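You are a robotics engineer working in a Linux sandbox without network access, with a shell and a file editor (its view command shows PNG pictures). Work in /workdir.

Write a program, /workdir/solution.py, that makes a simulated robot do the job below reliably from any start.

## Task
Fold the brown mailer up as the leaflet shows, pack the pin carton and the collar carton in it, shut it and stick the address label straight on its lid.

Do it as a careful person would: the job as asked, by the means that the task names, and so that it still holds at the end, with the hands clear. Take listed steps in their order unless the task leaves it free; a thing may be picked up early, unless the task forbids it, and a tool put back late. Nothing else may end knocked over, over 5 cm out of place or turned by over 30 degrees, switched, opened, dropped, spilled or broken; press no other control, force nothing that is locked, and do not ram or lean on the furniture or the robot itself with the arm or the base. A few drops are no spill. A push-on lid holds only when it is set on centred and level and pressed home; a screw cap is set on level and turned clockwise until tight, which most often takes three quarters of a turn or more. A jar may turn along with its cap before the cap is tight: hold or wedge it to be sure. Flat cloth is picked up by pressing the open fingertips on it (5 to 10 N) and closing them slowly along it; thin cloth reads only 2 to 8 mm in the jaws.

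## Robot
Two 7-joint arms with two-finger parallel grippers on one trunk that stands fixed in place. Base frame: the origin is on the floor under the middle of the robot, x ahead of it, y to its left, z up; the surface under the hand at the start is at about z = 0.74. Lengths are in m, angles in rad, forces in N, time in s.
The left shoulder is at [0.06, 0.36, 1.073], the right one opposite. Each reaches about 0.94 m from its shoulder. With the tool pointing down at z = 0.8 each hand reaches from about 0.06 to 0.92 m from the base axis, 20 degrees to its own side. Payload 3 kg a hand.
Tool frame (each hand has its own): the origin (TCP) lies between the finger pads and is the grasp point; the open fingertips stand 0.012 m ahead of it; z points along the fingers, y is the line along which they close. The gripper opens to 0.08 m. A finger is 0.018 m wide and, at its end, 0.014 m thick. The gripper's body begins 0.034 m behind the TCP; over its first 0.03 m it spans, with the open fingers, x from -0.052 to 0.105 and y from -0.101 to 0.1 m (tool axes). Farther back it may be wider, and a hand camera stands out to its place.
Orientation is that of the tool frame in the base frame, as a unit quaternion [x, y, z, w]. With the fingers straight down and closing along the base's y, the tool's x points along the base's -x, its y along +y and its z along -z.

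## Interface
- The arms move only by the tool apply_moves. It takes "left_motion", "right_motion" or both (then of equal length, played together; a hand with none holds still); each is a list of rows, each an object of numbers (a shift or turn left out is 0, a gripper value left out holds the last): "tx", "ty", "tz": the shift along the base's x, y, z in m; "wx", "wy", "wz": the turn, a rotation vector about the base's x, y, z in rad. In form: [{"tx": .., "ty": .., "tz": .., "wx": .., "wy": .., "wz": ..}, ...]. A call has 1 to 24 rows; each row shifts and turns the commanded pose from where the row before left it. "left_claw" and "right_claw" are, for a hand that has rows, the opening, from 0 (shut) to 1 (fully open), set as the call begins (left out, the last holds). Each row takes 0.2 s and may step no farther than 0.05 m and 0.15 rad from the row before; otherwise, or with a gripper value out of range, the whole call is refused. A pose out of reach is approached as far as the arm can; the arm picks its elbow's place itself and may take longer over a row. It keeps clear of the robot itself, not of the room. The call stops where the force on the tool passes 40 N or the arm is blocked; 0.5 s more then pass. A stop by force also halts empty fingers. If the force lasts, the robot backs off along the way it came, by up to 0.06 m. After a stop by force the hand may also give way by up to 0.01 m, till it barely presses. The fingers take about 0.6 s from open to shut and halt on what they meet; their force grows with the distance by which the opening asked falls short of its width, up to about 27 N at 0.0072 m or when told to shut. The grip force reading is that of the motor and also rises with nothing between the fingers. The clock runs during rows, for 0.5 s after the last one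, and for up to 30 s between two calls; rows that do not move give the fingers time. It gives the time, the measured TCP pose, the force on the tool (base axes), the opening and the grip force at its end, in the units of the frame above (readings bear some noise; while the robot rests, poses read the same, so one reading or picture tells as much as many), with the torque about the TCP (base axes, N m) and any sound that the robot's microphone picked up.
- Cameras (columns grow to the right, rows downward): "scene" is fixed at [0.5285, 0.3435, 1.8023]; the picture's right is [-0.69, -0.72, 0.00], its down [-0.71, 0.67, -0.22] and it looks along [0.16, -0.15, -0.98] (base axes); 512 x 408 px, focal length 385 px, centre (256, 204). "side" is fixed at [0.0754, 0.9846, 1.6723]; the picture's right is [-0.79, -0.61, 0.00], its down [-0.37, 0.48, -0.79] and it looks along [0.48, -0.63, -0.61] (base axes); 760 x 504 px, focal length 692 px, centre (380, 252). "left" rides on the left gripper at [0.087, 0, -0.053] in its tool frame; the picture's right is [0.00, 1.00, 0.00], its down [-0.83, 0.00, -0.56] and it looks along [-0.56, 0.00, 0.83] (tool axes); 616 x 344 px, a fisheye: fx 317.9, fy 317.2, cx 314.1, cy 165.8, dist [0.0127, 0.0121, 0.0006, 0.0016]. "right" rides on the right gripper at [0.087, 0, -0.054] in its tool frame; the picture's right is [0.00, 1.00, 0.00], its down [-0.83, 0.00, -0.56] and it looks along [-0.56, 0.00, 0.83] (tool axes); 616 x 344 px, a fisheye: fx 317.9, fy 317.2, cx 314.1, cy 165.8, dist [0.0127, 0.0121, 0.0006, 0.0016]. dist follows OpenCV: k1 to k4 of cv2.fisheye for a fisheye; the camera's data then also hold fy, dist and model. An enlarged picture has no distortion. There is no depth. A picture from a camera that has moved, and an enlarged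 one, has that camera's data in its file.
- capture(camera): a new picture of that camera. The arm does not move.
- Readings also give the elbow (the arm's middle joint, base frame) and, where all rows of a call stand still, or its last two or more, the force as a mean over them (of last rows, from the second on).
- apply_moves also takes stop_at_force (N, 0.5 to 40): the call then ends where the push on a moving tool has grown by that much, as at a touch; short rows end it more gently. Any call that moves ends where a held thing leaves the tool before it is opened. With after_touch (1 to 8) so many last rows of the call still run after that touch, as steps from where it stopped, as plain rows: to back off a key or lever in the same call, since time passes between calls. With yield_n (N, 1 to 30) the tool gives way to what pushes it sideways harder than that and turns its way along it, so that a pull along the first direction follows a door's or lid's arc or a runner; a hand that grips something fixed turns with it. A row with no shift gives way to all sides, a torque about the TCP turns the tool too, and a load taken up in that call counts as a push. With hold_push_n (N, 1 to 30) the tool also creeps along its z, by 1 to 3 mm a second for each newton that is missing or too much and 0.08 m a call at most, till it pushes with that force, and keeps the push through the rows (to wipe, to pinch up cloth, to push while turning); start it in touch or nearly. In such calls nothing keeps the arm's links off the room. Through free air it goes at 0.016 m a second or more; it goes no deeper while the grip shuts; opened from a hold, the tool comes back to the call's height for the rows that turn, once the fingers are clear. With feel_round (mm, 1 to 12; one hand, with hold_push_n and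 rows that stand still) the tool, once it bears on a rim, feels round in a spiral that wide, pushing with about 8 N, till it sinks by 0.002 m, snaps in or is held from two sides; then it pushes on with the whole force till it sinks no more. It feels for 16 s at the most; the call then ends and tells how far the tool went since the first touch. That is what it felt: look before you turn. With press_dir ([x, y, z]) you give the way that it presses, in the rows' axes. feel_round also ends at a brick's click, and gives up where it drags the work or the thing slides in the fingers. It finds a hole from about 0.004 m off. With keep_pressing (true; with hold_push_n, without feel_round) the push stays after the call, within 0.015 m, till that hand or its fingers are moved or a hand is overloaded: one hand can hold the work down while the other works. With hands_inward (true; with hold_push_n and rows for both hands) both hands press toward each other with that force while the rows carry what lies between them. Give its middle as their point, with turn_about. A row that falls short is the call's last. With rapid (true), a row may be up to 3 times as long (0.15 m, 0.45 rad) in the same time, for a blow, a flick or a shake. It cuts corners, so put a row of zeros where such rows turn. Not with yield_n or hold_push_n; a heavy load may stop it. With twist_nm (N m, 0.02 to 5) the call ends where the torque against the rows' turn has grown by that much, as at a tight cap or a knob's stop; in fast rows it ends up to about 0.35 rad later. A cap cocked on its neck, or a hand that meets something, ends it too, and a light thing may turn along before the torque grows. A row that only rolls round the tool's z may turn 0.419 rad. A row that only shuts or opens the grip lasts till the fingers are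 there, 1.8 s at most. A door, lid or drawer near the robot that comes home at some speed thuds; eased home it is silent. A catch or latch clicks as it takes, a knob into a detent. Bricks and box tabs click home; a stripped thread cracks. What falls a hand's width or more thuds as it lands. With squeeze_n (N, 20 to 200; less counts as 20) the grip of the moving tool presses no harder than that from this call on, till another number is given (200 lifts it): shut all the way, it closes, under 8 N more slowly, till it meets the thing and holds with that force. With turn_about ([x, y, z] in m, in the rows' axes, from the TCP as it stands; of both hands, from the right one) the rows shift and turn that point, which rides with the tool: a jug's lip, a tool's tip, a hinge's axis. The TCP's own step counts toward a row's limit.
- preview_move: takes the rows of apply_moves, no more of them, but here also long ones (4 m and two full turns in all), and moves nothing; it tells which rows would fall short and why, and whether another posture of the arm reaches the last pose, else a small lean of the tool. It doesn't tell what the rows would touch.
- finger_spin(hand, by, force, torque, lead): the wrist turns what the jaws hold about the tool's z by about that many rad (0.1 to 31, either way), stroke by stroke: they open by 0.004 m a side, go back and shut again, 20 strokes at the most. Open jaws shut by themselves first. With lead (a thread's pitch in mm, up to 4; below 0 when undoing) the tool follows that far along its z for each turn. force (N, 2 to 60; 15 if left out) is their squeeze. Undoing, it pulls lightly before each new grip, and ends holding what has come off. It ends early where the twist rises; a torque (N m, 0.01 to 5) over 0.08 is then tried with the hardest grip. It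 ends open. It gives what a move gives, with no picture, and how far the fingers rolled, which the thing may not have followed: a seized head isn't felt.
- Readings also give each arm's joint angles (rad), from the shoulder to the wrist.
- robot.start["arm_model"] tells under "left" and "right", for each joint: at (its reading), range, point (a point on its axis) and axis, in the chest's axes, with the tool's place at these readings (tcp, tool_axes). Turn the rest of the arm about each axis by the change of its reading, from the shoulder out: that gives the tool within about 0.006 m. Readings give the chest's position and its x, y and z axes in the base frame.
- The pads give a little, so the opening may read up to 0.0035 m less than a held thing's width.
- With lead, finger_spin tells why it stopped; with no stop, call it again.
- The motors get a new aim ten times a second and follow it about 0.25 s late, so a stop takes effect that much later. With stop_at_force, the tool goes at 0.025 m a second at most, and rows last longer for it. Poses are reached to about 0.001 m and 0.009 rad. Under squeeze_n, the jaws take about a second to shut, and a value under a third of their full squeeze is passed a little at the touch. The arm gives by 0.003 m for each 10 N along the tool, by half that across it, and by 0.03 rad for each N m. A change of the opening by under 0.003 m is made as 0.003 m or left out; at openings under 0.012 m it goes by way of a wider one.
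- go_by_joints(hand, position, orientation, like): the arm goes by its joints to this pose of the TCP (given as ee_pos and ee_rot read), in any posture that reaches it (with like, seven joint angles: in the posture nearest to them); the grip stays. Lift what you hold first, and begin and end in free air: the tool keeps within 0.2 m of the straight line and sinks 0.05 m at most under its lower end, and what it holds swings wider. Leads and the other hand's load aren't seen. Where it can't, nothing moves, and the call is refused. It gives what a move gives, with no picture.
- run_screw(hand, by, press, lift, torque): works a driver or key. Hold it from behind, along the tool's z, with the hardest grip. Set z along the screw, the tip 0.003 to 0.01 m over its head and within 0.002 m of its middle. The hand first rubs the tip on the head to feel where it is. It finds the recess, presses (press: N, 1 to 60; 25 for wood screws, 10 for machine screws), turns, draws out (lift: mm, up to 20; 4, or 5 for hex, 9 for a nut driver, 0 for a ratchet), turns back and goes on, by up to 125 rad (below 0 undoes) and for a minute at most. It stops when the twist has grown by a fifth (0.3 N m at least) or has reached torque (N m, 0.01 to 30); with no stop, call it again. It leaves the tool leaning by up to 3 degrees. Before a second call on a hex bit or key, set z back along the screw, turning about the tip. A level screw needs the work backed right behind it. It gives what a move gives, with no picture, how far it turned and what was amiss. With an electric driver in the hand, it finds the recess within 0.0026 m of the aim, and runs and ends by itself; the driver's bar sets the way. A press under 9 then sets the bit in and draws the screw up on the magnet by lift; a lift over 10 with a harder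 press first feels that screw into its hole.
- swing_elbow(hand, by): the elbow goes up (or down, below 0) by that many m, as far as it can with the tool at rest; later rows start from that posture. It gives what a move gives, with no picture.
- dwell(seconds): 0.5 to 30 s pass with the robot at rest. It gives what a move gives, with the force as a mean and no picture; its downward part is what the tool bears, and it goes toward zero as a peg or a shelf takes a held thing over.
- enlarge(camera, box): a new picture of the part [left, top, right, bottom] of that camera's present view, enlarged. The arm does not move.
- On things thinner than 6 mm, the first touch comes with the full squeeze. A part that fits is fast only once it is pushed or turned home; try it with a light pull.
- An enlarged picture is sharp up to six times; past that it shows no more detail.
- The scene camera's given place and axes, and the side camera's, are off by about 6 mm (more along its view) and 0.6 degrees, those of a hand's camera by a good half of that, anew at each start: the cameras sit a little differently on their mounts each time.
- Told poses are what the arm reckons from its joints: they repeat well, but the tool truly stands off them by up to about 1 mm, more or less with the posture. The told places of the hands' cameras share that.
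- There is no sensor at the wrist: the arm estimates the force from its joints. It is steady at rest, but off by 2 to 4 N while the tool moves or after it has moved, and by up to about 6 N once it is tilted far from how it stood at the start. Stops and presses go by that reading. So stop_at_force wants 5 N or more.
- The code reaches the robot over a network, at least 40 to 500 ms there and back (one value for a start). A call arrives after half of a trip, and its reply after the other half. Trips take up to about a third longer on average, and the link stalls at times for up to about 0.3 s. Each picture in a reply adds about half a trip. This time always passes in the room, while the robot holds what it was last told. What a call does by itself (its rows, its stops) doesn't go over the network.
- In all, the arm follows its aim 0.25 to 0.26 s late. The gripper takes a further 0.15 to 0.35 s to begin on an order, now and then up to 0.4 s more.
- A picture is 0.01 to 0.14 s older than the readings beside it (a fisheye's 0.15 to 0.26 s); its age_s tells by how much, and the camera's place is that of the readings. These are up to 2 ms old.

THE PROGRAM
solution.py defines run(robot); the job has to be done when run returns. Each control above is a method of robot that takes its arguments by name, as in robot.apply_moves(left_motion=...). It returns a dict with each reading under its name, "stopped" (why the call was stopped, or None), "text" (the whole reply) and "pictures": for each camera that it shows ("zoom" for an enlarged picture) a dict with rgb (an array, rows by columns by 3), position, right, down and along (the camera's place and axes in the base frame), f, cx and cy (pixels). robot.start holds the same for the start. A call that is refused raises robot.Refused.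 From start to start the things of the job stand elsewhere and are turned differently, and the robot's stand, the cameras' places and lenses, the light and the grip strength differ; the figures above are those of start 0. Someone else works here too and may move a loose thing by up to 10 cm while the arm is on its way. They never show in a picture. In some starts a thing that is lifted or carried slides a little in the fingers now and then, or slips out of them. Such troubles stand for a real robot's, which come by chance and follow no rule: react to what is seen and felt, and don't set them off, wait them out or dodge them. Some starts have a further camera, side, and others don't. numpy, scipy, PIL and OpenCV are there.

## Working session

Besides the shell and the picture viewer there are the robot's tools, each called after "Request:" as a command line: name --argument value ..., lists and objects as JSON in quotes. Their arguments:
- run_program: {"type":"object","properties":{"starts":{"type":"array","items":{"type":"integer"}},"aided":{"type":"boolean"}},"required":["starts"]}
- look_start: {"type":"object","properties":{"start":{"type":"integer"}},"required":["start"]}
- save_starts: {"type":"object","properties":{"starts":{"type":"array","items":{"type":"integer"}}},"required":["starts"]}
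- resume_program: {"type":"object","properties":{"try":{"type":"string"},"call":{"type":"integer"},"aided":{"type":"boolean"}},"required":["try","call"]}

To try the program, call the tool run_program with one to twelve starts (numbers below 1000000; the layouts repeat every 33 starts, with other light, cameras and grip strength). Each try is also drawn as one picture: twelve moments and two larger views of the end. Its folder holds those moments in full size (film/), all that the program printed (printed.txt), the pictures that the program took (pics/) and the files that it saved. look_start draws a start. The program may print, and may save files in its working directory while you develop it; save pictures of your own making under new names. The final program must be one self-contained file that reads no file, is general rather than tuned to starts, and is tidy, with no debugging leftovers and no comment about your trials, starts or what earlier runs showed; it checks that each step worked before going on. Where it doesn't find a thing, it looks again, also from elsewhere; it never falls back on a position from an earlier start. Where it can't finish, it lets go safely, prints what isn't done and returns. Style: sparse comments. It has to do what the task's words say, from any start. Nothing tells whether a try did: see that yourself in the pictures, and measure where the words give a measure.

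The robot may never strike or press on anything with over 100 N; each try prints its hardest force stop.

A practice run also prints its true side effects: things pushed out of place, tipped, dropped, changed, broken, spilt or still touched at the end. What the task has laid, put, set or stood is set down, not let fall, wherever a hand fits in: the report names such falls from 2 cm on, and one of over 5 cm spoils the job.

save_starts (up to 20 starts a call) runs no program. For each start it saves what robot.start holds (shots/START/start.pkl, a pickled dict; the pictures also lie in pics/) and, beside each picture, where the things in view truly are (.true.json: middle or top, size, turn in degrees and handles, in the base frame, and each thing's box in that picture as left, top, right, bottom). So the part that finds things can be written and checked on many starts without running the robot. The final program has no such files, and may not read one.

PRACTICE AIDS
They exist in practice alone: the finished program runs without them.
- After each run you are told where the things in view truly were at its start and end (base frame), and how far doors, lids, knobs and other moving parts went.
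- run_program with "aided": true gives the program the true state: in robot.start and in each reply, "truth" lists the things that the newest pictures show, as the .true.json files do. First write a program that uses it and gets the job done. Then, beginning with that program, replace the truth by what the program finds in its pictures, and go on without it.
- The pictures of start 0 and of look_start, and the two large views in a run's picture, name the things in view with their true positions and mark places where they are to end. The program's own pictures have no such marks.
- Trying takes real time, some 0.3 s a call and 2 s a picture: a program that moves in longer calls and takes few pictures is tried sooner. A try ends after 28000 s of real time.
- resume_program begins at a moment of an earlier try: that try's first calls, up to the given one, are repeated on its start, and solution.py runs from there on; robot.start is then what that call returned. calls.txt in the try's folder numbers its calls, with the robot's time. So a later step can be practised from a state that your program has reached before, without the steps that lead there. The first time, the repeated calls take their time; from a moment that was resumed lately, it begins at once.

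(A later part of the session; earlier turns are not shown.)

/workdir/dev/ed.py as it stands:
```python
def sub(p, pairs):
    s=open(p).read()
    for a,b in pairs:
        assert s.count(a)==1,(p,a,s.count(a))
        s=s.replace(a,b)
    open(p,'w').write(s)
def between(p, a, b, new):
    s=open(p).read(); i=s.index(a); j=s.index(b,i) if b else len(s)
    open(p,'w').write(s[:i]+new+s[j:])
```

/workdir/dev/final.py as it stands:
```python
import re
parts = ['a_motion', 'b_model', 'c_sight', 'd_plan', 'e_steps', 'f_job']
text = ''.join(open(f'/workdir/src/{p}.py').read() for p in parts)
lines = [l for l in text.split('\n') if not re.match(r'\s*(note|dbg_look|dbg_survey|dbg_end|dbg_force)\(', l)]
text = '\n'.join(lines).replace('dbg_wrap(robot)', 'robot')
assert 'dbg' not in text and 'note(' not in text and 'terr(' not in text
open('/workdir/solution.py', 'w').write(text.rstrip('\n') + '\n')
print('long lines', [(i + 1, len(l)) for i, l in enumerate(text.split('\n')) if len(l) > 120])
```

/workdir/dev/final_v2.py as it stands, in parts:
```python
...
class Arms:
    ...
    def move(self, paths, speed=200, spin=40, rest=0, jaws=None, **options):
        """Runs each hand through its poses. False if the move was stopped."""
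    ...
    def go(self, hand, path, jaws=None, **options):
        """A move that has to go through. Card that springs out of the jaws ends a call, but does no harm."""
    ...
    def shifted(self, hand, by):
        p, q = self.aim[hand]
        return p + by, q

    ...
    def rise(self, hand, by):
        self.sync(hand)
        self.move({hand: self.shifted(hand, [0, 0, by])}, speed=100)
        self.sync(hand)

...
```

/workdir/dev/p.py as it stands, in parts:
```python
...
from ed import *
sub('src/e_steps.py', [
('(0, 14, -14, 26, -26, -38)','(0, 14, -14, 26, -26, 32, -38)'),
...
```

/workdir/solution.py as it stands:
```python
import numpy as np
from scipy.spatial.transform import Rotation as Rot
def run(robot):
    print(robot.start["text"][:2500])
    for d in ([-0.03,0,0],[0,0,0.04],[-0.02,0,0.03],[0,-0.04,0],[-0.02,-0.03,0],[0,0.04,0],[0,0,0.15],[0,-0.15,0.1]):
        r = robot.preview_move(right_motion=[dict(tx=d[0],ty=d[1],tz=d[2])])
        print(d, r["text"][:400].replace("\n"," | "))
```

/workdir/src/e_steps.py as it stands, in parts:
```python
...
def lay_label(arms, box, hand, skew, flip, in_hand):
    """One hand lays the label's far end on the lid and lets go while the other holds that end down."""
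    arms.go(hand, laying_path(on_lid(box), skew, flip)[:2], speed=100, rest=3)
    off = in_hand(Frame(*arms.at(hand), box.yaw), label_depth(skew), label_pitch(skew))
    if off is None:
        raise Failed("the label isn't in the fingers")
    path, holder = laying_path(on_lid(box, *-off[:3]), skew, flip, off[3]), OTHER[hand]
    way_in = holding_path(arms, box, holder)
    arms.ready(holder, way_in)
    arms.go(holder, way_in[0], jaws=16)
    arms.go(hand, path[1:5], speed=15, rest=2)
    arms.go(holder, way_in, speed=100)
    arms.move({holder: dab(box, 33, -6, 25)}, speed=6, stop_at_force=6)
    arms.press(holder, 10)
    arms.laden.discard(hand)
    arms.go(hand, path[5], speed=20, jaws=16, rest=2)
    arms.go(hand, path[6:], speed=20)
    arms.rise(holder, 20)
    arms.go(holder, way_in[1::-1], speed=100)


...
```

```bash
cd /workdir && python3 - <<'E'
import sys; sys.path.insert(0,'dev')
from ed import sub
sub('src/e_steps.py', [("""    arms.go(hand, path[6:], speed=20)
    arms.rise(holder, 20)
""", """    arms.go(hand, path[6], speed=20)
    if not arms.move({hand: path[7:]}, speed=20):  # the other arm is in the way
        arms.move({hand: arms.shifted(hand, [0, 60 * arms.chains[hand].outward, 0])}, speed=40)
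    arms.rise(holder, 20)
""")])
E
python3 dev/final.py && python3 -m pyflakes solution.py; diff dev/final_v2.py solution.py; cp solution.py dev/final_v3.py
```

```text
long lines []
1468c1468,1470
<     arms.go(hand, path[6:], speed=20)
---
>     arms.go(hand, path[6], speed=20)
>     if not arms.move({hand: path[7:]}, speed=20):  # the other arm is in the way
>         arms.move({hand: arms.shifted(hand, [0, 60 * arms.chains[hand].outward, 0])}, speed=40)
python3.13: No module named pyflakes
```

Request:
run_program --starts '[154,187,195,165,168,169,170,175,176,179,180,184]' --aided false

```text
start 154: the program ran to its end; ended at 1329 s after 644 calls; force stops 0; side effects: none; picture: runs/083_start154/film.png
truly, at the start (base frame, m): brown mailer middle [0.638, 0.187, 0.741], turned -35.0 degrees; pin carton middle [0.531, 0.405, 0.75], turned -151.0 degrees; brown mailer inside top [0.64, 0.19, 0.743], turned -35.0 degrees; collar carton middle [0.796, 0.471, 0.749], turned -180.0 degrees; address label middle [0.608, -0.156, 0.815], turned -75.0 degrees; brown mailer left inner wall middle [0.484, 0.296, 0.741], turned to -0.0 degrees (shut 90.0, open 0.0); brown mailer left wall top middle [0.512, 0.276, 0.741], turned to -0.0 degrees (shut 90.0, open 0.0); brown mailer left back ear middle [0.597, 0.315, 0.741], turned to 0.0 degrees (shut 90.0, open 0.0); brown mailer left outer wall middle [0.54, 0.256, 0.741], turned to -0.0 degrees (shut 90.0, open 0.0); brown mailer left lid wing middle [0.651, 0.379, 0.741], turned to 0.0 degrees (shut 90.0, open 0.0); brown mailer left front ear middle [0.503, 0.182, 0.741], turned to -0.0 degrees (shut 90.0, open 0.0); brown mailer back wall middle [0.686, 0.255, 0.741], turned to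 -0.0 degrees (shut 90.0, open 0.0); brown mailer lid middle [0.733, 0.321, 0.741], turned to -0.0 degrees (shut 90.0, open 0.0); label feeder middle [0.652, -0.144, 0.777], turned -75.0 degrees; brown mailer front wall middle [0.59, 0.119, 0.741], turned to 0.0 degrees (shut 90.0, open 0.0); brown mailer tuck flap middle [0.778, 0.384, 0.741], turned to -0.0 degrees (shut 90.0, open 0.0)
truly, at the end (base frame, m): brown mailer middle [0.528, 0.235, 0.741], turned -93.0 degrees; pin carton middle [0.533, 0.261, 0.753], turned 176.0 degrees; brown mailer inside top [0.532, 0.235, 0.743], turned -93.0 degrees; collar carton middle [0.529, 0.206, 0.752], turned 177.0 degrees; address label middle [0.526, 0.218, 0.804], turned -94.0 degrees; brown mailer left wall top middle [0.533, 0.32, 0.805], turned to 90.1 degrees (shut 90.0, open 0.0); brown mailer left front ear middle [0.503, 0.322, 0.772], turned to 89.4 degrees (shut 90.0, open 0.0); brown mailer left outer wall middle [0.533, 0.324, 0.773], turned to 89.6 degrees (shut 90.0, open 0.0); brown mailer left inner wall middle [0.532, 0.316, 0.774], turned to 89.2 degrees (shut 90.0, open 0.0); brown mailer left lid wing middle [0.534, 0.311, 0.779], turned to 92.8 degrees (shut 90.0, open 0.0); brown mailer left back ear middle [0.561, 0.318, 0.771], turned to 89.5 degrees (shut 90.0, open 0.0)
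truly, parts that move: brown mailer left inner wall turns from 90 (shut) to 0 (open) degrees: -0 at the start, -0 to 110.2 on the way, 89.2 at the end; brown mailer left wall top turns from 90 (shut) to 0 (open) degrees: -0 at the start, -0.2 to 98.1 on the way, 90.1 at the end; brown mailer left back ear turns from 90 (shut) to 0 (open) degrees: 0 at the start, -23.4 to 148.3 on the way, 89.5 at the end; brown mailer left outer wall turns from 90 (shut) to 0 (open) degrees: -0 at the start, -0.6 to 90.4 on the way, 89.6 at the end; brown mailer left lid wing turns from 90 (shut) to 0 (open) degrees: 0 at the start, -0.6 to 158.6 on the way, 92.8 at the end; brown mailer left front ear turns from 90 (shut) to 0 (open) degrees: -0 at the start, -28.2 to 151.9 on the way, 89.4 at the end; brown mailer back wall turns from 90 (shut) to 0 (open) degrees: -0 at the start, -0 to 146.5 on the way, 91.2 at the end; brown mailer lid turns from 90 (shut) to 0 (open) degrees: -0 at the start, -3.9 to 91.5 on the way, 91.5 at the end

start 187: the program ran to its end; ended at 1356 s after 666 calls; force stops 0; side effects: none; picture: runs/083_start187/film.png
truly, at the start (base frame, m): brown mailer middle [0.638, 0.187, 0.741], turned -35.0 degrees; pin carton middle [0.531, 0.405, 0.75], turned -151.0 degrees; brown mailer inside top [0.64, 0.19, 0.743], turned -35.0 degrees; collar carton middle [0.796, 0.471, 0.749], turned -180.0 degrees; address label middle [0.608, -0.155, 0.815], turned -75.0 degrees; brown mailer left inner wall middle [0.484, 0.296, 0.741], turned to -0.0 degrees (shut 90.0, open 0.0); brown mailer left wall top middle [0.512, 0.276, 0.741], turned to -0.0 degrees (shut 90.0, open 0.0); brown mailer left back ear middle [0.597, 0.316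, 0.741], turned to 0.0 degrees (shut 90.0, open 0.0); brown mailer left outer wall middle [0.54, 0.256, 0.741], turned to -0.0 degrees (shut 90.0, open 0.0); brown mailer left lid wing middle [0.651, 0.379, 0.741], turned to 0.0 degrees (shut 90.0, open 0.0); label feeder middle [0.652, -0.144, 0.777], turned -75.0 degrees; brown mailer left front ear middle [0.503, 0.182, 0.741], turned to -0.0 degrees (shut 90.0, open 0.0); brown mailer front wall middle [0.59, 0.119, 0.741], turned to 0.0 degrees (shut 90.0, open 0.0); brown mailer right front ear middle [0.679, 0.058, 0.741], turned to -0.0 degrees (shut 90.0, open 0.0); brown mailer back wall middle [0.686, 0.255, 0.741], turned to -0.0 degrees (shut 90.0, open 0.0); brown mailer lid middle [0.733, 0.321, 0.741], turned to -0.0 degrees (shut 90.0, open 0.0)
truly, at the end (base frame, m): brown mailer middle [0.526, 0.236, 0.741], turned -93.0 degrees; pin carton middle [0.533, 0.262, 0.753], turned 176.0 degrees; brown mailer inside top [0.53, 0.236, 0.743], turned -93.0 degrees; collar carton middle [0.529, 0.207, 0.752], turned 176.0 degrees; address label middle [0.527, 0.218, 0.804], turned -93.0 degrees; brown mailer left wall top middle [0.531, 0.321, 0.804], turned to 91.9 degrees (shut 90.0, open 0.0); brown mailer left front ear middle [0.501, 0.323, 0.772], turned to 89.4 degrees (shut 90.0, open 0.0); brown mailer left outer wall middle [0.531, 0.325, 0.773], turned to 89.6 degrees (shut 90.0, open 0.0); brown mailer left inner wall middle [0.53, 0.317, 0.774], turned to 87.5 degrees (shut 90.0, open 0.0); brown mailer left lid wing middle [0.532, 0.312, 0.779], turned to 92.3 degrees (shut 90.0, open 0.0); brown mailer left back ear middle [0.559, 0.32, 0.771], turned to 89.5 degrees (shut 90.0, open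 0.0)
truly, parts that move: brown mailer left inner wall turns from 90 (shut) to 0 (open) degrees: -0 at the start, -0 to 110.1 on the way, 87.5 at the end; brown mailer left wall top turns from 90 (shut) to 0 (open) degrees: -0 at the start, -0.7 to 98.5 on the way, 91.9 at the end; brown mailer left back ear turns from 90 (shut) to 0 (open) degrees: 0 at the start, -25 to 147.8 on the way, 89.5 at the end; brown mailer left outer wall turns from 90 (shut) to 0 (open) degrees: -0 at the start, -1 to 90.4 on the way, 89.6 at the end; brown mailer left lid wing turns from 90 (shut) to 0 (open) degrees: 0 at the start, 0 to 158.8 on the way, 92.3 at the end; brown mailer left front ear turns from 90 (shut) to 0 (open) degrees: -0 at the start, -27.9 to 153.6 on the way, 89.4 at the end; brown mailer front wall turns from 90 (shut) to 0 (open) degrees: 0 at the start, 0 to 147.1 on the way, 89.2 at the end; brown mailer right front ear turns from 90 (shut) to 0 (open) degrees: -0 at the start, -27.9 to 150.8 on the way, 89.4 at the end

start 195: the program ran to its end; ended at 1391 s after 656 calls; force stops 0; side effects: none; picture: runs/083_start195/film.png
truly, at the start (base frame, m): brown mailer middle [0.639, 0.178, 0.741], turned 124.0 degrees; pin carton middle [0.568, 0.478, 0.75], turned -89.0 degrees; brown mailer inside top [0.636, 0.176, 0.743], turned 124.0 degrees; collar carton middle [0.938, 0.34, 0.749], turned -26.0 degrees; address label middle [0.644, -0.135, 0.815], turned -74.0 degrees; brown mailer right inner wall middle [0.533, 0.334, 0.741], turned to -0.0 degrees (shut 90.0, open 0.0); brown mailer right wall top middle [0.552, 0.306, 0.741], turned to -0.0 degrees (shut 90.0, open 0.0); brown mailer left lid wing middle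 [0.56, 0.003, 0.741], turned to 0.0 degrees (shut 90.0, open 0.0); brown mailer tuck flap middle [0.439, 0.042, 0.741], turned to -0.0 degrees (shut 90.0, open 0.0); brown mailer right outer wall middle [0.572, 0.277, 0.741], turned to -0.0 degrees (shut 90.0, open 0.0); brown mailer right front ear middle [0.646, 0.313, 0.741], turned to -0.0 degrees (shut 90.0, open 0.0); brown mailer lid middle [0.503, 0.085, 0.741], turned to -0.0 degrees (shut 90.0, open 0.0); label feeder middle [0.688, -0.122, 0.777], turned -74.0 degrees; brown mailer right back ear middle [0.512, 0.221, 0.741], turned to 0.0 degrees (shut 90.0, open 0.0); brown mailer left back ear middle [0.632, 0.043, 0.741], turned to 0.0 degrees (shut 90.0, open 0.0); brown mailer back wall middle [0.571, 0.131, 0.741], turned to -0.0 degrees (shut 90.0, open 0.0)
truly, at the end (base frame, m): brown mailer middle [0.527, 0.246, 0.741], turned -90.0 degrees; pin carton middle [0.53, 0.271, 0.753], turned -1.0 degrees; brown mailer inside top [0.531, 0.246, 0.743], turned -90.0 degrees; collar carton middle [0.529, 0.218, 0.752], turned 0.0 degrees; address label middle [0.528, 0.229, 0.804], turned -90.0 degrees; brown mailer left wall top middle [0.527, 0.331, 0.804], turned to 91.3 degrees (shut 90.0, open 0.0); brown mailer left front ear middle [0.498, 0.331, 0.772], turned to 89.4 degrees (shut 90.0, open 0.0); brown mailer left outer wall middle [0.527, 0.335, 0.773], turned to 89.6 degrees (shut 90.0, open 0.0); brown mailer left inner wall middle [0.527, 0.328, 0.774], turned to 88.0 degrees (shut 90.0, open 0.0); brown mailer left lid wing middle [0.529, 0.322, 0.779], turned to 93.4 degrees (shut 90.0, open 0.0); brown mailer left back ear middle [0.556, 0.331, 0.771], turned to 89.5 degrees (shut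 90.0, open 0.0)
truly, parts that move: brown mailer right inner wall turns from 90 (shut) to 0 (open) degrees: -0 at the start, -0 to 113.7 on the way, 88.3 at the end; brown mailer right wall top turns from 90 (shut) to 0 (open) degrees: -0 at the start, -0.6 to 95.2 on the way, 91.1 at the end; brown mailer left lid wing turns from 90 (shut) to 0 (open) degrees: 0 at the start, 0 to 160.3 on the way, 93.4 at the end; brown mailer tuck flap turns from 90 (shut) to 0 (open) degrees: -0 at the start, -0 to 112.2 on the way, 88.1 at the end; brown mailer right outer wall turns from 90 (shut) to 0 (open) degrees: -0 at the start, -0.2 to 90.4 on the way, 89.6 at the end; brown mailer right front ear turns from 90 (shut) to 0 (open) degrees: -0 at the start, -27.5 to 149.9 on the way, 89.4 at the end; brown mailer lid turns from 90 (shut) to 0 (open) degrees: -0 at the start, -3.2 to 91.5 on the way, 91.5 at the end; brown mailer right back ear turns from 90 (shut) to 0 (open) degrees: 0 at the start, -23.4 to 149.2 on the way, 89.5 at the end

start 165: the program ran to its end; ended at 1597 s after 721 calls; force stops 1, the hardest at 40 N; side effects: none; picture: runs/083_start165/film.png
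truly, at the start (base frame, m): brown mailer middle [0.655, 0.072, 0.741], turned -52.0 degrees; pin carton middle [0.814, 0.398, 0.75], turned -130.0 degrees; brown mailer inside top [0.658, 0.075, 0.743], turned -52.0 degrees; collar carton middle [0.764, 0.516, 0.749], turned 116.0 degrees; address label middle [0.631, -0.193, 0.815], turned -97.0 degrees; label feeder middle [0.676, -0.199, 0.777], turned -97.0 degrees; brown mailer right front ear middle [0.656, -0.063, 0.741], turned to -0.0 degrees (shut 90.0, open 0.0); brown mailer front wall middle [0.589, 0.021, 0.741], turned to 0.0 degrees (shut 90.0, open 0.0); brown mailer right outer wall middle [0.728, -0.023, 0.741], turned to -0.0 degrees (shut 90.0, open 0.0); brown mailer right wall top middle [0.75, -0.05, 0.741], turned to -0.0 degrees (shut 90.0, open 0.0); brown mailer right inner wall middle [0.771, -0.077, 0.741], turned to -0.0 degrees (shut 90.0, open 0.0); brown mailer left front ear middle [0.524, 0.107, 0.741], turned to -0.0 degrees (shut 90.0, open 0.0); brown mailer right back ear middle [0.785, 0.037, 0.741], turned to 0.0 degrees (shut 90.0, open 0.0); brown mailer back wall middle [0.72, 0.123, 0.741], turned to -0.0 degrees (shut 90.0, open 0.0); brown mailer left outer wall middle [0.581, 0.167, 0.741], turned to -0.0 degrees (shut 90.0, open 0.0); brown mailer left wall top middle [0.56, 0.194, 0.741], turned to -0.0 degrees (shut 90.0, open 0.0)
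truly, at the end (base frame, m): brown mailer middle [0.557, 0.198, 0.741], turned -89.0 degrees; pin carton middle [0.561, 0.226, 0.753], turned 1.0 degrees; brown mailer inside top [0.561, 0.198, 0.743], turned -89.0 degrees; collar carton middle [0.56, 0.171, 0.752], turned -179.0 degrees; address label middle [0.56, 0.182, 0.804], turned -89.0 degrees; brown mailer left wall top middle [0.555, 0.284, 0.804], turned to 92.0 degrees (shut 90.0, open 0.0)
truly, parts that move: brown mailer right front ear turns from 90 (shut) to 0 (open) degrees: -0 at the start, -27.9 to 149.5 on the way, 89.4 at the end; brown mailer front wall turns from 90 (shut) to 0 (open) degrees: 0 at the start, -0.3 to 147.1 on the way, 89.2 at the end; brown mailer right outer wall turns from 90 (shut) to 0 (open) degrees: -0 at the start, -0.1 to 90.4 on the way, 89.6 at the end; brown mailer right wall top turns from 90 (shut) to 0 (open) degrees: -0 at the start, -0.6 to 96.9 on the way, 90.3 at the end; brown mailer right inner wall turns from 90 (shut) to 0 (open) degrees: -0 at the start, -0 to 110.9 on the way, 89.1 at the end; brown mailer left front ear turns from 90 (shut) to 0 (open) degrees: -0 at the start, -27.9 to 150.1 on the way, 89.4 at the end; brown mailer right back ear turns from 90 (shut) to 0 (open) degrees: 0 at the start, -25.4 to 149.4 on the way, 89.5 at the end; brown mailer back wall turns from 90 (shut) to 0 (open) degrees: -0 at the start, -0 to 147.2 on the way, 91.2 at the end

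start 168: the program ran to its end; ended at 1544 s after 695 calls; force stops 0; side effects: none; picture: runs/083_start168/film.png
truly, at the start (base frame, m): brown mailer middle [0.609, 0.137, 0.741], turned -115.0 degrees; pin carton middle [0.682, 0.469, 0.75], turned -78.0 degrees; brown mailer inside top [0.613, 0.135, 0.743], turned -115.0 degrees; collar carton middle [0.784, 0.421, 0.749], turned 118.0 degrees; address label middle [0.71, -0.268, 0.815], turned -66.0 degrees; brown mailer right inner wall middle [0.529, -0.034, 0.741], turned to -0.0 degrees (shut 90.0, open 0.0); brown mailer right wall top middle [0.543, -0.004, 0.741], turned to -0.0 degrees (shut 90.0, open 0.0); brown mailer right outer wall middle [0.558, 0.028, 0.741], turned to -0.0 degrees (shut 90.0, open 0.0); brown mailer right front ear middle [0.49, 0.074, 0.741], turned to -0.0 degrees (shut 90.0, open 0.0); brown mailer left front ear middle [0.581, 0.269, 0.741], turned to -0.0 degrees (shut 90.0, open 0.0); brown mailer right back ear middle [0.637, 0.005, 0.741], turned to 0.0 degrees (shut 90.0, open 0.0); brown mailer left inner wall middle [0.689, 0.308, 0.741], turned to -0.0 degrees (shut 90.0, open 0.0); brown mailer left wall top middle [0.674, 0.277, 0.741], turned to -0.0 degrees (shut 90.0, open 0.0); brown mailer left outer wall middle [0.66, 0.245, 0.741], turned to -0.0 degrees (shut 90.0, open 0.0); brown mailer front wall middle [0.534, 0.172, 0.741], turned to 0.0 degrees (shut 90.0, open 0.0); brown mailer right lid wing middle [0.716, -0.023, 0.741], turned to 0.0 degrees (shut 90.0, open 0.0)
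truly, at the end (base frame, m): brown mailer middle [0.552, 0.1, 0.741], turned -90.0 degrees; pin carton middle [0.558, 0.126, 0.753], turned -1.0 degrees; brown mailer inside top [0.556, 0.1, 0.743], turned -90.0 degrees; collar carton middle [0.557, 0.072, 0.752], turned 180.0 degrees; address label middle [0.554, 0.083, 0.804], turned -90.0 degrees
truly, parts that move: brown mailer right inner wall turns from 90 (shut) to 0 (open) degrees: -0 at the start, -0 to 113.7 on the way, 90.1 at the end; brown mailer right wall top turns from 90 (shut) to 0 (open) degrees: -0 at the start, -0.2 to 96.9 on the way, 89.3 at the end; brown mailer right outer wall turns from 90 (shut) to 0 (open) degrees: -0 at the start, -0.1 to 90.4 on the way, 89.6 at the end; brown mailer right front ear turns from 90 (shut) to 0 (open) degrees: -0 at the start, -32 to 152.2 on the way, 89.4 at the end; brown mailer left front ear turns from 90 (shut) to 0 (open) degrees: -0 at the start, -32 to 149.2 on the way, 89.4 at the end; brown mailer right back ear turns from 90 (shut) to 0 (open) degrees: 0 at the start, -23.3 to 147.9 on the way, 89.5 at the end; brown mailer left inner wall turns from 90 (shut) to 0 (open) degrees: -0 at the start, -0 to 110 on the way, 88.3 at the end; brown mailer left wall top turns from 90 (shut) to 0 (open) degrees: -0 at the start, -0.8 to 98.2 on the way, 91.1 at the end
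While trying to set the collar carton aside: the fingers met the collar carton's top.

start 169: the program ran to its end; ended at 1542 s after 664 calls; force stops 0; side effects: none; picture: runs/083_start169/film.png
truly, at the start (base frame, m): brown mailer middle [0.617, -0.047, 0.742], turned 149.0 degrees; pin carton middle [0.542, 0.286, 0.75], turned 29.0 degrees; brown mailer inside top [0.615, -0.05, 0.743], turned 149.0 degrees; collar carton middle [0.516, 0.395, 0.749], turned 51.0 degrees; address label middle [0.648, -0.369, 0.815], turned -87.0 degrees; label feeder middle [0.693, -0.366, 0.777], turned -87.0 degrees; brown mailer left lid wing middle [0.619, -0.239, 0.742], turned to 0.0 degrees (shut 90.0, open 0.0); brown mailer left back ear middle [0.667, -0.172, 0.741], turned to 0.0 degrees (shut 90.0, open 0.0); brown mailer lid middle [0.533, -0.188, 0.742], turned to 0.0 degrees (shut 90.0, open 0.0); brown mailer back wall middle [0.574, -0.118, 0.741], turned to 0.0 degrees (shut 90.0, open 0.0); brown mailer left outer wall middle [0.72, -0.108, 0.742], turned to -0.0 degrees (shut 90.0, open 0.0); brown mailer tuck flap middle [0.493, -0.255, 0.742], turned to -0.0 degrees (shut 90.0, open 0.0); brown mailer left wall top middle [0.75, -0.126, 0.742], turned to -0.0 degrees (shut 90.0, open 0.0); brown mailer left inner wall middle [0.779, -0.143, 0.742], turned to -0.0 degrees (shut 90.0, open 0.0); brown mailer right front ear middle [0.566, 0.079, 0.742], turned to -0.0 degrees (shut 90.0, open 0.0); brown mailer right lid wing middle [0.447, -0.137, 0.742], turned to -0.0 degrees (shut 90.0, open 0.0)
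truly, at the end (base frame, m): brown mailer middle [0.546, -0.003, 0.741], turned -93.0 degrees; pin carton middle [0.552, 0.022, 0.753], turned -5.0 degrees; brown mailer inside top [0.55, -0.003, 0.743], turned -93.0 degrees; collar carton middle [0.548, -0.032, 0.752], turned 178.0 degrees; address label middle [0.545, -0.019, 0.804], turned -93.0 degrees
truly, parts that move: brown mailer left lid wing turns from 90 (shut) to 0 (open) degrees: 0 at the start, 0 to 160.3 on the way, 93.9 at the end; brown mailer left back ear turns from 90 (shut) to 0 (open) degrees: 0 at the start, -27.7 to 148.5 on the way, 89.5 at the end; brown mailer lid turns from 90 (shut) to 0 (open) degrees: 0 at the start, -3.9 to 91.5 on the way, 91.5 at the end; brown mailer back wall turns from 90 (shut) to 0 (open) degrees: 0 at the start, -0.6 to 148 on the way, 91.2 at the end; brown mailer left outer wall turns from 90 (shut) to 0 (open) degrees: -0 at the start, -0.3 to 90.4 on the way, 89.6 at the end; brown mailer tuck flap turns from 90 (shut) to 0 (open) degrees: -0 at the start, -0 to 114.8 on the way, 88.1 at the end; brown mailer left wall top turns from 90 (shut) to 0 (open) degrees: -0 at the start, -0.5 to 98.7 on the way, 92.4 at the end; brown mailer left inner wall turns from 90 (shut) to 0 (open) degrees: -0 at the start, -0.3 to 109.8 on the way, 86.9 at the end

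start 170: the program ran to its end; ended at 1661 s after 755 calls; force stops 0; side effects: none; picture: runs/083_start170/film.png
truly, at the start (base frame, m): brown mailer middle [0.599, 0.022, 0.741], turned -107.0 degrees; pin carton middle [0.521, 0.267, 0.75], turned 110.0 degrees; brown mailer inside top [0.602, 0.021, 0.743], turned -107.0 degrees; collar carton middle [0.749, 0.346, 0.749], turned 139.0 degrees; address label middle [0.621, -0.2, 0.815], turned -124.0 degrees; brown mailer right wall top middle [0.554, -0.126, 0.741], turned to -0.0 degrees (shut 90.0, open 0.0); brown mailer right outer wall middle [0.564, -0.093, 0.741], turned to -0.0 degrees (shut 90.0, open 0.0); brown mailer right inner wall middle [0.545, -0.159, 0.741], turned to -0.0 degrees (shut 90.0, open 0.0); label feeder middle [0.659, -0.224, 0.777], turned -124.0 degrees; brown mailer right back ear middle [0.646, -0.104, 0.741], turned to 0.0 degrees (shut 90.0, open 0.0); brown mailer right front ear middle [0.49, -0.057, 0.741], turned to -0.0 degrees (shut 90.0, open 0.0); brown mailer right lid wing middle [0.727, -0.121, 0.741], turned to 0.0 degrees (shut 90.0, open 0.0); brown mailer back wall middle [0.678, -0.002, 0.741], turned to -0.0 degrees (shut 90.0, open 0.0); brown mailer front wall middle [0.519, 0.046, 0.741], turned to 0.0 degrees (shut 90.0, open 0.0); brown mailer lid middle [0.756, -0.025, 0.741], turned to -0.0 degrees (shut 90.0, open 0.0); brown mailer left back ear middle [0.708, 0.102, 0.741], turned to 0.0 degrees (shut 90.0, open 0.0)
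truly, at the end (base frame, m): brown mailer middle [0.535, 0.183, 0.741], turned -91.0 degrees; pin carton middle [0.541, 0.209, 0.753], turned 178.0 degrees; brown mailer inside top [0.539, 0.183, 0.743], turned -91.0 degrees; collar carton middle [0.537, 0.155, 0.752], turned 179.0 degrees; address label middle [0.536, 0.165, 0.804], turned -90.0 degrees; brown mailer left wall top middle [0.536, 0.269, 0.804], turned to 92.1 degrees (shut 90.0, open 0.0)
truly, parts that move: brown mailer right wall top turns from 90 (shut) to 0 (open) degrees: -0 at the start, -0.6 to 97.6 on the way, 90.7 at the end; brown mailer right outer wall turns from 90 (shut) to 0 (open) degrees: -0 at the start, -0.1 to 90.4 on the way, 89.6 at the end; brown mailer right inner wall turns from 90 (shut) to 0 (open) degrees: -0 at the start, -0 to 113 on the way, 88.6 at the end; brown mailer right back ear turns from 90 (shut) to 0 (open) degrees: 0 at the start, -25.9 to 149.3 on the way, 89.5 at the end; brown mailer right front ear turns from 90 (shut) to 0 (open) degrees: -0 at the start, -29.7 to 152.1 on the way, 89.4 at the end; brown mailer right lid wing turns from 90 (shut) to 0 (open) degrees: 0 at the start, 0 to 158.3 on the way, 92.5 at the end; brown mailer back wall turns from 90 (shut) to 0 (open) degrees: -0 at the start, -0.1 to 147.5 on the way, 91.2 at the end; brown mailer front wall turns from 90 (shut) to 0 (open) degrees: 0 at the start, 0 to 147.6 on the way, 89.2 at the end

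start 175: the program ran to its end; ended at 1463 s after 658 calls; force stops 0; side effects: none; picture: runs/083_start175/film.png
truly, at the start (base frame, m): brown mailer middle [0.641, 0.168, 0.741], turned 151.0 degrees; pin carton middle [0.637, 0.461, 0.75], turned 51.0 degrees; brown mailer inside top [0.64, 0.165, 0.743], turned 151.0 degrees; collar carton middle [0.741, 0.361, 0.749], turned 44.0 degrees; address label middle [0.606, -0.232, 0.815], turned -91.0 degrees; brown mailer left lid wing middle [0.648, -0.024, 0.741], turned to 0.0 degrees (shut 90.0, open 0.0); brown mailer lid middle [0.561, 0.025, 0.741], turned to -0.0 degrees (shut 90.0, open 0.0); brown mailer left back ear middle [0.695, 0.045, 0.741], turned to 0.0 degrees (shut 90.0, open 0.0); brown mailer tuck flap middle [0.523, -0.043, 0.741], turned to -0.0 degrees (shut 90.0, open 0.0); brown mailer back wall middle [0.601, 0.096, 0.741], turned to -0.0 degrees (shut 90.0, open 0.0); label feeder middle [0.651, -0.233, 0.777], turned -91.0 degrees; brown mailer left outer wall middle [0.746, 0.11, 0.741], turned to -0.0 degrees (shut 90.0, open 0.0); brown mailer left wall top middle [0.776, 0.093, 0.741], turned to -0.0 degrees (shut 90.0, open 0.0); brown mailer right lid wing middle [0.474, 0.074, 0.741], turned to 0.0 degrees (shut 90.0, open 0.0); brown mailer right inner wall middle [0.477, 0.261, 0.741], turned to -0.0 degrees (shut 90.0, open 0.0); brown mailer left inner wall middle [0.806, 0.076, 0.741], turned to -0.0 degrees (shut 90.0, open 0.0)
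truly, at the end (base frame, m): brown mailer middle [0.565, 0.162, 0.741], turned -89.0 degrees; pin carton middle [0.569, 0.189, 0.753], turned 179.0 degrees; brown mailer inside top [0.569, 0.162, 0.743], turned -89.0 degrees; collar carton middle [0.57, 0.135, 0.752], turned -179.0 degrees; address label middle [0.566, 0.146, 0.804], turned -89.0 degrees
truly, parts that move: brown mailer left lid wing turns from 90 (shut) to 0 (open) degrees: 0 at the start, 0 to 158.1 on the way, 90.7 at the end; brown mailer lid turns from 90 (shut) to 0 (open) degrees: -0 at the start, -3.8 to 91.5 on the way, 91.5 at the end; brown mailer left back ear turns from 90 (shut) to 0 (open) degrees: 0 at the start, -23.5 to 151.3 on the way, 89.5 at the end; brown mailer tuck flap turns from 90 (shut) to 0 (open) degrees: -0 at the start, -0 to 115.8 on the way, 88.1 at the end; brown mailer back wall turns from 90 (shut) to 0 (open) degrees: -0 at the start, -0.1 to 146.5 on the way, 91.2 at the end; brown mailer left outer wall turns from 90 (shut) to 0 (open) degrees: -0 at the start, -1.8 to 90.4 on the way, 89.6 at the end; brown mailer left wall top turns from 90 (shut) to 0 (open) degrees: -0 at the start, -0.7 to 98.4 on the way, 92.6 at the end; brown mailer right lid wing turns from 90 (shut) to 0 (open) degrees: 0 at the start, 0 to 160.9 on the way, 94.1 at the end
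While trying to set the collar carton aside: it slipped out of the left hand.

start 176: the program ran to its end; ended at 1390 s after 654 calls; force stops 0; side effects: none; picture: runs/083_start176/film.png
truly, at the start (base frame, m): brown mailer middle [0.62, 0.12, 0.741], turned -124.0 degrees; pin carton middle [0.6, 0.49, 0.75], turned 36.0 degrees; brown mailer inside top [0.623, 0.118, 0.743], turned -124.0 degrees; collar carton middle [0.768, 0.419, 0.749], turned 150.0 degrees; address label middle [0.78, -0.236, 0.815], turned -63.0 degrees; brown mailer right inner wall middle [0.515, -0.037, 0.741], turned to -0.0 degrees (shut 90.0, open 0.0); brown mailer right wall top middle [0.533, -0.009, 0.741], turned to -0.0 degrees (shut 90.0, open 0.0); brown mailer right outer wall middle [0.553, 0.02, 0.741], turned to -0.0 degrees (shut 90.0, open 0.0); brown mailer right front ear middle [0.492, 0.076, 0.741], turned to -0.0 degrees (shut 90.0, open 0.0); brown mailer right back ear middle [0.627, -0.015, 0.741], turned to 0.0 degrees (shut 90.0, open 0.0); brown mailer front wall middle [0.551, 0.166, 0.741], turned to 0.0 degrees (shut 90.0, open 0.0); brown mailer right lid wing middle [0.7, -0.054, 0.741], turned to 0.0 degrees (shut 90.0, open 0.0); brown mailer back wall middle [0.689, 0.074, 0.741], turned to -0.0 degrees (shut 90.0, open 0.0); brown mailer lid middle [0.756, 0.029, 0.741], turned to -0.0 degrees (shut 90.0, open 0.0); brown mailer left front ear middle [0.612, 0.255, 0.741], turned to -0.0 degrees (shut 90.0, open 0.0); brown mailer left inner wall middle [0.725, 0.277, 0.741], turned to -0.0 degrees (shut 90.0, open 0.0)
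truly, at the end (base frame, m): brown mailer middle [0.557, 0.036, 0.741], turned -90.0 degrees; pin carton middle [0.563, 0.062, 0.753], turned -1.0 degrees; brown mailer inside top [0.561, 0.036, 0.743], turned -90.0 degrees; collar carton middle [0.563, 0.008, 0.752], turned -180.0 degrees; address label middle [0.558, 0.02, 0.804], turned -88.0 degrees
truly, parts that move: brown mailer right inner wall turns from 90 (shut) to 0 (open) degrees: -0 at the start, -0 to 111.4 on the way, 88.6 at the end; brown mailer right wall top turns from 90 (shut) to 0 (open) degrees: -0 at the start, -0.3 to 92.9 on the way, 90.8 at the end; brown mailer right outer wall turns from 90 (shut) to 0 (open) degrees: -0 at the start, -0.1 to 90.4 on the way, 89.6 at the end; brown mailer right front ear turns from 90 (shut) to 0 (open) degrees: -0 at the start, -37.1 to 150.9 on the way, 89.4 at the end; brown mailer right back ear turns from 90 (shut) to 0 (open) degrees: 0 at the start, -23.3 to 148.6 on the way, 89.5 at the end; brown mailer front wall turns from 90 (shut) to 0 (open) degrees: 0 at the start, 0 to 149.4 on the way, 89.2 at the end; brown mailer right lid wing turns from 90 (shut) to 0 (open) degrees: 0 at the start, 0 to 161.1 on the way, 93.8 at the end; brown mailer back wall turns from 90 (shut) to 0 (open) degrees: -0 at the start, -0 to 146.4 on the way, 91.2 at the end
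While trying to set the pin carton aside: the fingers met the pin carton's top.

start 179: the program ran to its end; ended at 806 s after 399 calls; force stops 0; side effects: none; picture: runs/083_start179/film.png
truly, at the start (base frame, m): brown mailer middle [0.603, 0.239, 0.741], turned -73.0 degrees; pin carton middle [0.76, 0.581, 0.75], turned 121.0 degrees; brown mailer inside top [0.607, 0.24, 0.743], turned -73.0 degrees; collar carton middle [0.644, 0.453, 0.749], turned -80.0 degrees; address label middle [0.634, -0.19, 0.815], turned -95.0 degrees; brown mailer right inner wall middle [0.658, 0.058, 0.741], turned to -0.0 degrees (shut 90.0, open 0.0); brown mailer left inner wall middle [0.549, 0.419, 0.741], turned to -0.0 degrees (shut 90.0, open 0.0); label feeder middle [0.678, -0.194, 0.777], turned -95.0 degrees; brown mailer left front ear middle [0.494, 0.318, 0.741], turned to -0.0 degrees (shut 90.0, open 0.0); brown mailer left wall top middle [0.559, 0.387, 0.741], turned to -0.0 degrees (shut 90.0, open 0.0); brown mailer right wall top middle [0.648, 0.09, 0.741], turned to -0.0 degrees (shut 90.0, open 0.0); brown mailer left outer wall middle [0.569, 0.354, 0.741], turned to -0.0 degrees (shut 90.0, open 0.0); brown mailer right front ear middle [0.556, 0.112, 0.741], turned to -0.0 degrees (shut 90.0, open 0.0); brown mailer right outer wall middle [0.638, 0.124, 0.741], turned to -0.0 degrees (shut 90.0, open 0.0); brown mailer right back ear middle [0.713, 0.159, 0.741], turned to 0.0 degrees (shut 90.0, open 0.0); brown mailer left back ear middle [0.651, 0.365, 0.741], turned to 0.0 degrees (shut 90.0, open 0.0)
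truly, at the end (base frame, m): brown mailer middle [0.63, 0.156, 0.741], turned -1.0 degrees; pin carton middle [0.574, 0.656, 0.75], turned -180.0 degrees; brown mailer inside top [0.631, 0.16, 0.743], turned -1.0 degrees; collar carton middle [0.709, 0.656, 0.749], turned 0.0 degrees; address label middle [0.634, -0.19, 0.815], turned -95.0 degrees; brown mailer left front ear middle [0.521, 0.076, 0.742], turned to -0.0 degrees (shut 90.0, open 0.0); brown mailer right lid wing middle [0.734, 0.318, 0.742], turned to 0.1 degrees (shut 90.0, open 0.0); brown mailer left outer wall middle [0.511, 0.158, 0.742], turned to 0.0 degrees (shut 90.0, open 0.0); brown mailer left wall top middle [0.476, 0.159, 0.742], turned to 0.1 degrees (shut 90.0, open 0.0); brown mailer front wall middle [0.629, 0.073, 0.742], turned to 0.0 degrees (shut 90.0, open 0.0); brown mailer left inner wall middle [0.442, 0.159, 0.742], turned to 0.0 degrees (shut 90.0, open 0.0); brown mailer tuck flap middle [0.635, 0.398, 0.741], turned to 0.0 degrees (shut 90.0, open 0.0); brown mailer lid middle [0.633, 0.32, 0.741], turned to -0.0 degrees (shut 90.0, open 0.0); brown mailer right back ear middle [0.739, 0.236, 0.742], turned to 0.0 degrees (shut 90.0, open 0.0); brown mailer left back ear middle [0.524, 0.239, 0.742], turned to 0.2 degrees (shut 90.0, open 0.0); brown mailer back wall middle [0.632, 0.239, 0.742], turned to 0.0 degrees (shut 90.0, open 0.0)
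truly, parts that move: brown mailer right inner wall turns from 90 (shut) to 0 (open) degrees: -0 at the start, -0 to -0 on the way, -0 at the end; brown mailer left inner wall turns from 90 (shut) to 0 (open) degrees: -0 at the start, -0 to -0 on the way, 0 at the end; brown mailer left front ear turns from 90 (shut) to 0 (open) degrees: -0 at the start, -0.1 to 0.1 on the way, -0 at the end; brown mailer left wall top turns from 90 (shut) to 0 (open) degrees: -0 at the start, -0 to 0.1 on the way, 0.1 at the end; brown mailer right wall top turns from 90 (shut) to 0 (open) degrees: -0 at the start, -0 to 0.1 on the way, 0 at the end; brown mailer left outer wall turns from 90 (shut) to 0 (open) degrees: -0 at the start, -0 to 0.1 on the way, 0 at the end; brown mailer right front ear turns from 90 (shut) to 0 (open) degrees: -0 at the start, -0 to 0.1 on the way, 0.1 at the end; brown mailer right outer wall turns from 90 (shut) to 0 (open) degrees: -0 at the start, -0 to -0 on the way, 0 at the end
Stopped: couldn't slide the blank into reach. Not done: fold the mailer up, pack the cartons, shut the mailer, stick the label on.

start 180: the program ran to its end; ended at 1388 s after 662 calls; force stops 1, the hardest at 40 N; side effects: none; picture: runs/083_start180/film.png
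truly, at the start (base frame, m): brown mailer middle [0.483, 0.077, 0.741], turned -62.0 degrees; pin carton middle [0.495, 0.376, 0.75], turned 21.0 degrees; brown mailer inside top [0.486, 0.079, 0.743], turned -62.0 degrees; collar carton middle [0.623, 0.403, 0.749], turned 180.0 degrees; address label middle [0.633, -0.24, 0.815], turned -76.0 degrees; brown mailer right front ear middle [0.46, -0.056, 0.741], turned to -0.0 degrees (shut 90.0, open 0.0); brown mailer front wall middle [0.409, 0.039, 0.741], turned to 0.0 degrees (shut 90.0, open 0.0); brown mailer right outer wall middle [0.538, -0.03, 0.741], turned to -0.0 degrees (shut 90.0, open 0.0); brown mailer left lid wing middle [0.582, 0.242, 0.741], turned to 0.0 degrees (shut 90.0, open 0.0); brown mailer right wall top middle [0.554, -0.061, 0.741], turned to -0.0 degrees (shut 90.0, open 0.0); brown mailer left back ear middle [0.505, 0.21, 0.741], turned to 0.0 degrees (shut 90.0, open 0.0); brown mailer left inner wall middle [0.395, 0.244, 0.741], turned to -0.0 degrees (shut 90.0, open 0.0); brown mailer right inner wall middle [0.57, -0.091, 0.741], turned to -0.0 degrees (shut 90.0, open 0.0); brown mailer left wall top middle [0.411, 0.214, 0.741], turned to -0.0 degrees (shut 90.0, open 0.0); brown mailer left front ear middle [0.361, 0.134, 0.741], turned to -0.0 degrees (shut 90.0, open 0.0); brown mailer left outer wall middle [0.427, 0.183, 0.741], turned to -0.0 degrees (shut 90.0, open 0.0)
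truly, at the end (base frame, m): brown mailer middle [0.522, 0.148, 0.741], turned -92.0 degrees; pin carton middle [0.527, 0.172, 0.753], turned -3.0 degrees; brown mailer inside top [0.526, 0.147, 0.743], turned -92.0 degrees; collar carton middle [0.522, 0.119, 0.752], turned 177.0 degrees; address label middle [0.524, 0.13, 0.804], turned -93.0 degrees
truly, parts that move: brown mailer right front ear turns from 90 (shut) to 0 (open) degrees: -0 at the start, -32.1 to 151.4 on the way, 89.4 at the end; brown mailer front wall turns from 90 (shut) to 0 (open) degrees: 0 at the start, 0 to 148.2 on the way, 89.2 at the end; brown mailer right outer wall turns from 90 (shut) to 0 (open) degrees: -0 at the start, -0.1 to 90.4 on the way, 89.6 at the end; brown mailer left lid wing turns from 90 (shut) to 0 (open) degrees: 0 at the start, 0 to 161.5 on the way, 94.2 at the end; brown mailer right wall top turns from 90 (shut) to 0 (open) degrees: -0 at the start, -0.3 to 96.7 on the way, 91.2 at the end; brown mailer left back ear turns from 90 (shut) to 0 (open) degrees: 0 at the start, -27 to 149.1 on the way, 89.5 at the end; brown mailer left inner wall turns from 90 (shut) to 0 (open) degrees: -0 at the start, -0 to 110.9 on the way, 88.2 at the end; brown mailer right inner wall turns from 90 (shut) to 0 (open) degrees: -0 at the start, -0 to 114.3 on the way, 88.1 at the end
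While trying to pack the pin carton: the fingers missed the pin carton.
While trying to pack the pin carton: it slipped out of the left hand.

start 184: the program ran to its end; ended at 1493 s after 671 calls; force stops 0; side effects: none; picture: runs/083_start184/film.png
truly, at the start (base frame, m): brown mailer middle [0.569, 0.085, 0.741], turned 167.0 degrees; pin carton middle [0.495, 0.419, 0.75], turned -113.0 degrees; brown mailer inside top [0.568, 0.081, 0.743], turned 167.0 degrees; collar carton middle [0.642, 0.264, 0.749], turned 175.0 degrees; address label middle [0.665, -0.298, 0.815], turned -72.0 degrees; brown mailer left lid wing middle [0.63, -0.097, 0.741], turned to 0.0 degrees (shut 90.0, open 0.0); brown mailer left back ear middle [0.656, -0.018, 0.741], turned to 0.0 degrees (shut 90.0, open 0.0); label feeder middle [0.708, -0.284, 0.777], turned -72.0 degrees; brown mailer lid middle [0.533, -0.075, 0.741], turned to -0.0 degrees (shut 90.0, open 0.0); brown mailer tuck flap middle [0.516, -0.151, 0.741], turned to -0.0 degrees (shut 90.0, open 0.0); brown mailer back wall middle [0.551, 0.004, 0.741], turned to -0.0 degrees (shut 90.0, open 0.0); brown mailer left outer wall middle [0.686, 0.059, 0.741], turned to -0.0 degrees (shut 90.0, open 0.0); brown mailer left wall top middle [0.72, 0.051, 0.741], turned to -0.0 degrees (shut 90.0, open 0.0); brown mailer left inner wall middle [0.753, 0.044, 0.741], turned to -0.0 degrees (shut 90.0, open 0.0); leaflet middle [0.914, 0.02, 0.873], turned -90.0 degrees; brown mailer right lid wing middle [0.435, -0.053, 0.741], turned to 0.0 degrees (shut 90.0, open 0.0)
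truly, at the end (base frame, m): brown mailer middle [0.544, 0.087, 0.741], turned -87.0 degrees; pin carton middle [0.548, 0.116, 0.753], turned 1.0 degrees; brown mailer inside top [0.548, 0.087, 0.743], turned -87.0 degrees; collar carton middle [0.551, 0.059, 0.752], turned -177.0 degrees; address label middle [0.546, 0.071, 0.804], turned -87.0 degrees
truly, parts that move: brown mailer left lid wing turns from 90 (shut) to 0 (open) degrees: 0 at the start, -0.1 to 159.9 on the way, 93.7 at the end; brown mailer left back ear turns from 90 (shut) to 0 (open) degrees: 0 at the start, -23.9 to 148.8 on the way, 89.5 at the end; brown mailer lid turns from 90 (shut) to 0 (open) degrees: -0 at the start, -3.8 to 91.5 on the way, 91.5 at the end; brown mailer tuck flap turns from 90 (shut) to 0 (open) degrees: -0 at the start, -0 to 114.6 on the way, 88.1 at the end; brown mailer back wall turns from 90 (shut) to 0 (open) degrees: -0 at the start, -0.1 to 146.7 on the way, 91.2 at the end; brown mailer left outer wall turns from 90 (shut) to 0 (open) degrees: -0 at the start, -1.2 to 90.4 on the way, 89.6 at the end; brown mailer left wall top turns from 90 (shut) to 0 (open) degrees: -0 at the start, -0.6 to 98.2 on the way, 91.5 at the end; brown mailer left inner wall turns from 90 (shut) to 0 (open) degrees: -0 at the start, -0 to 110.9 on the way, 87.9 at the end
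```

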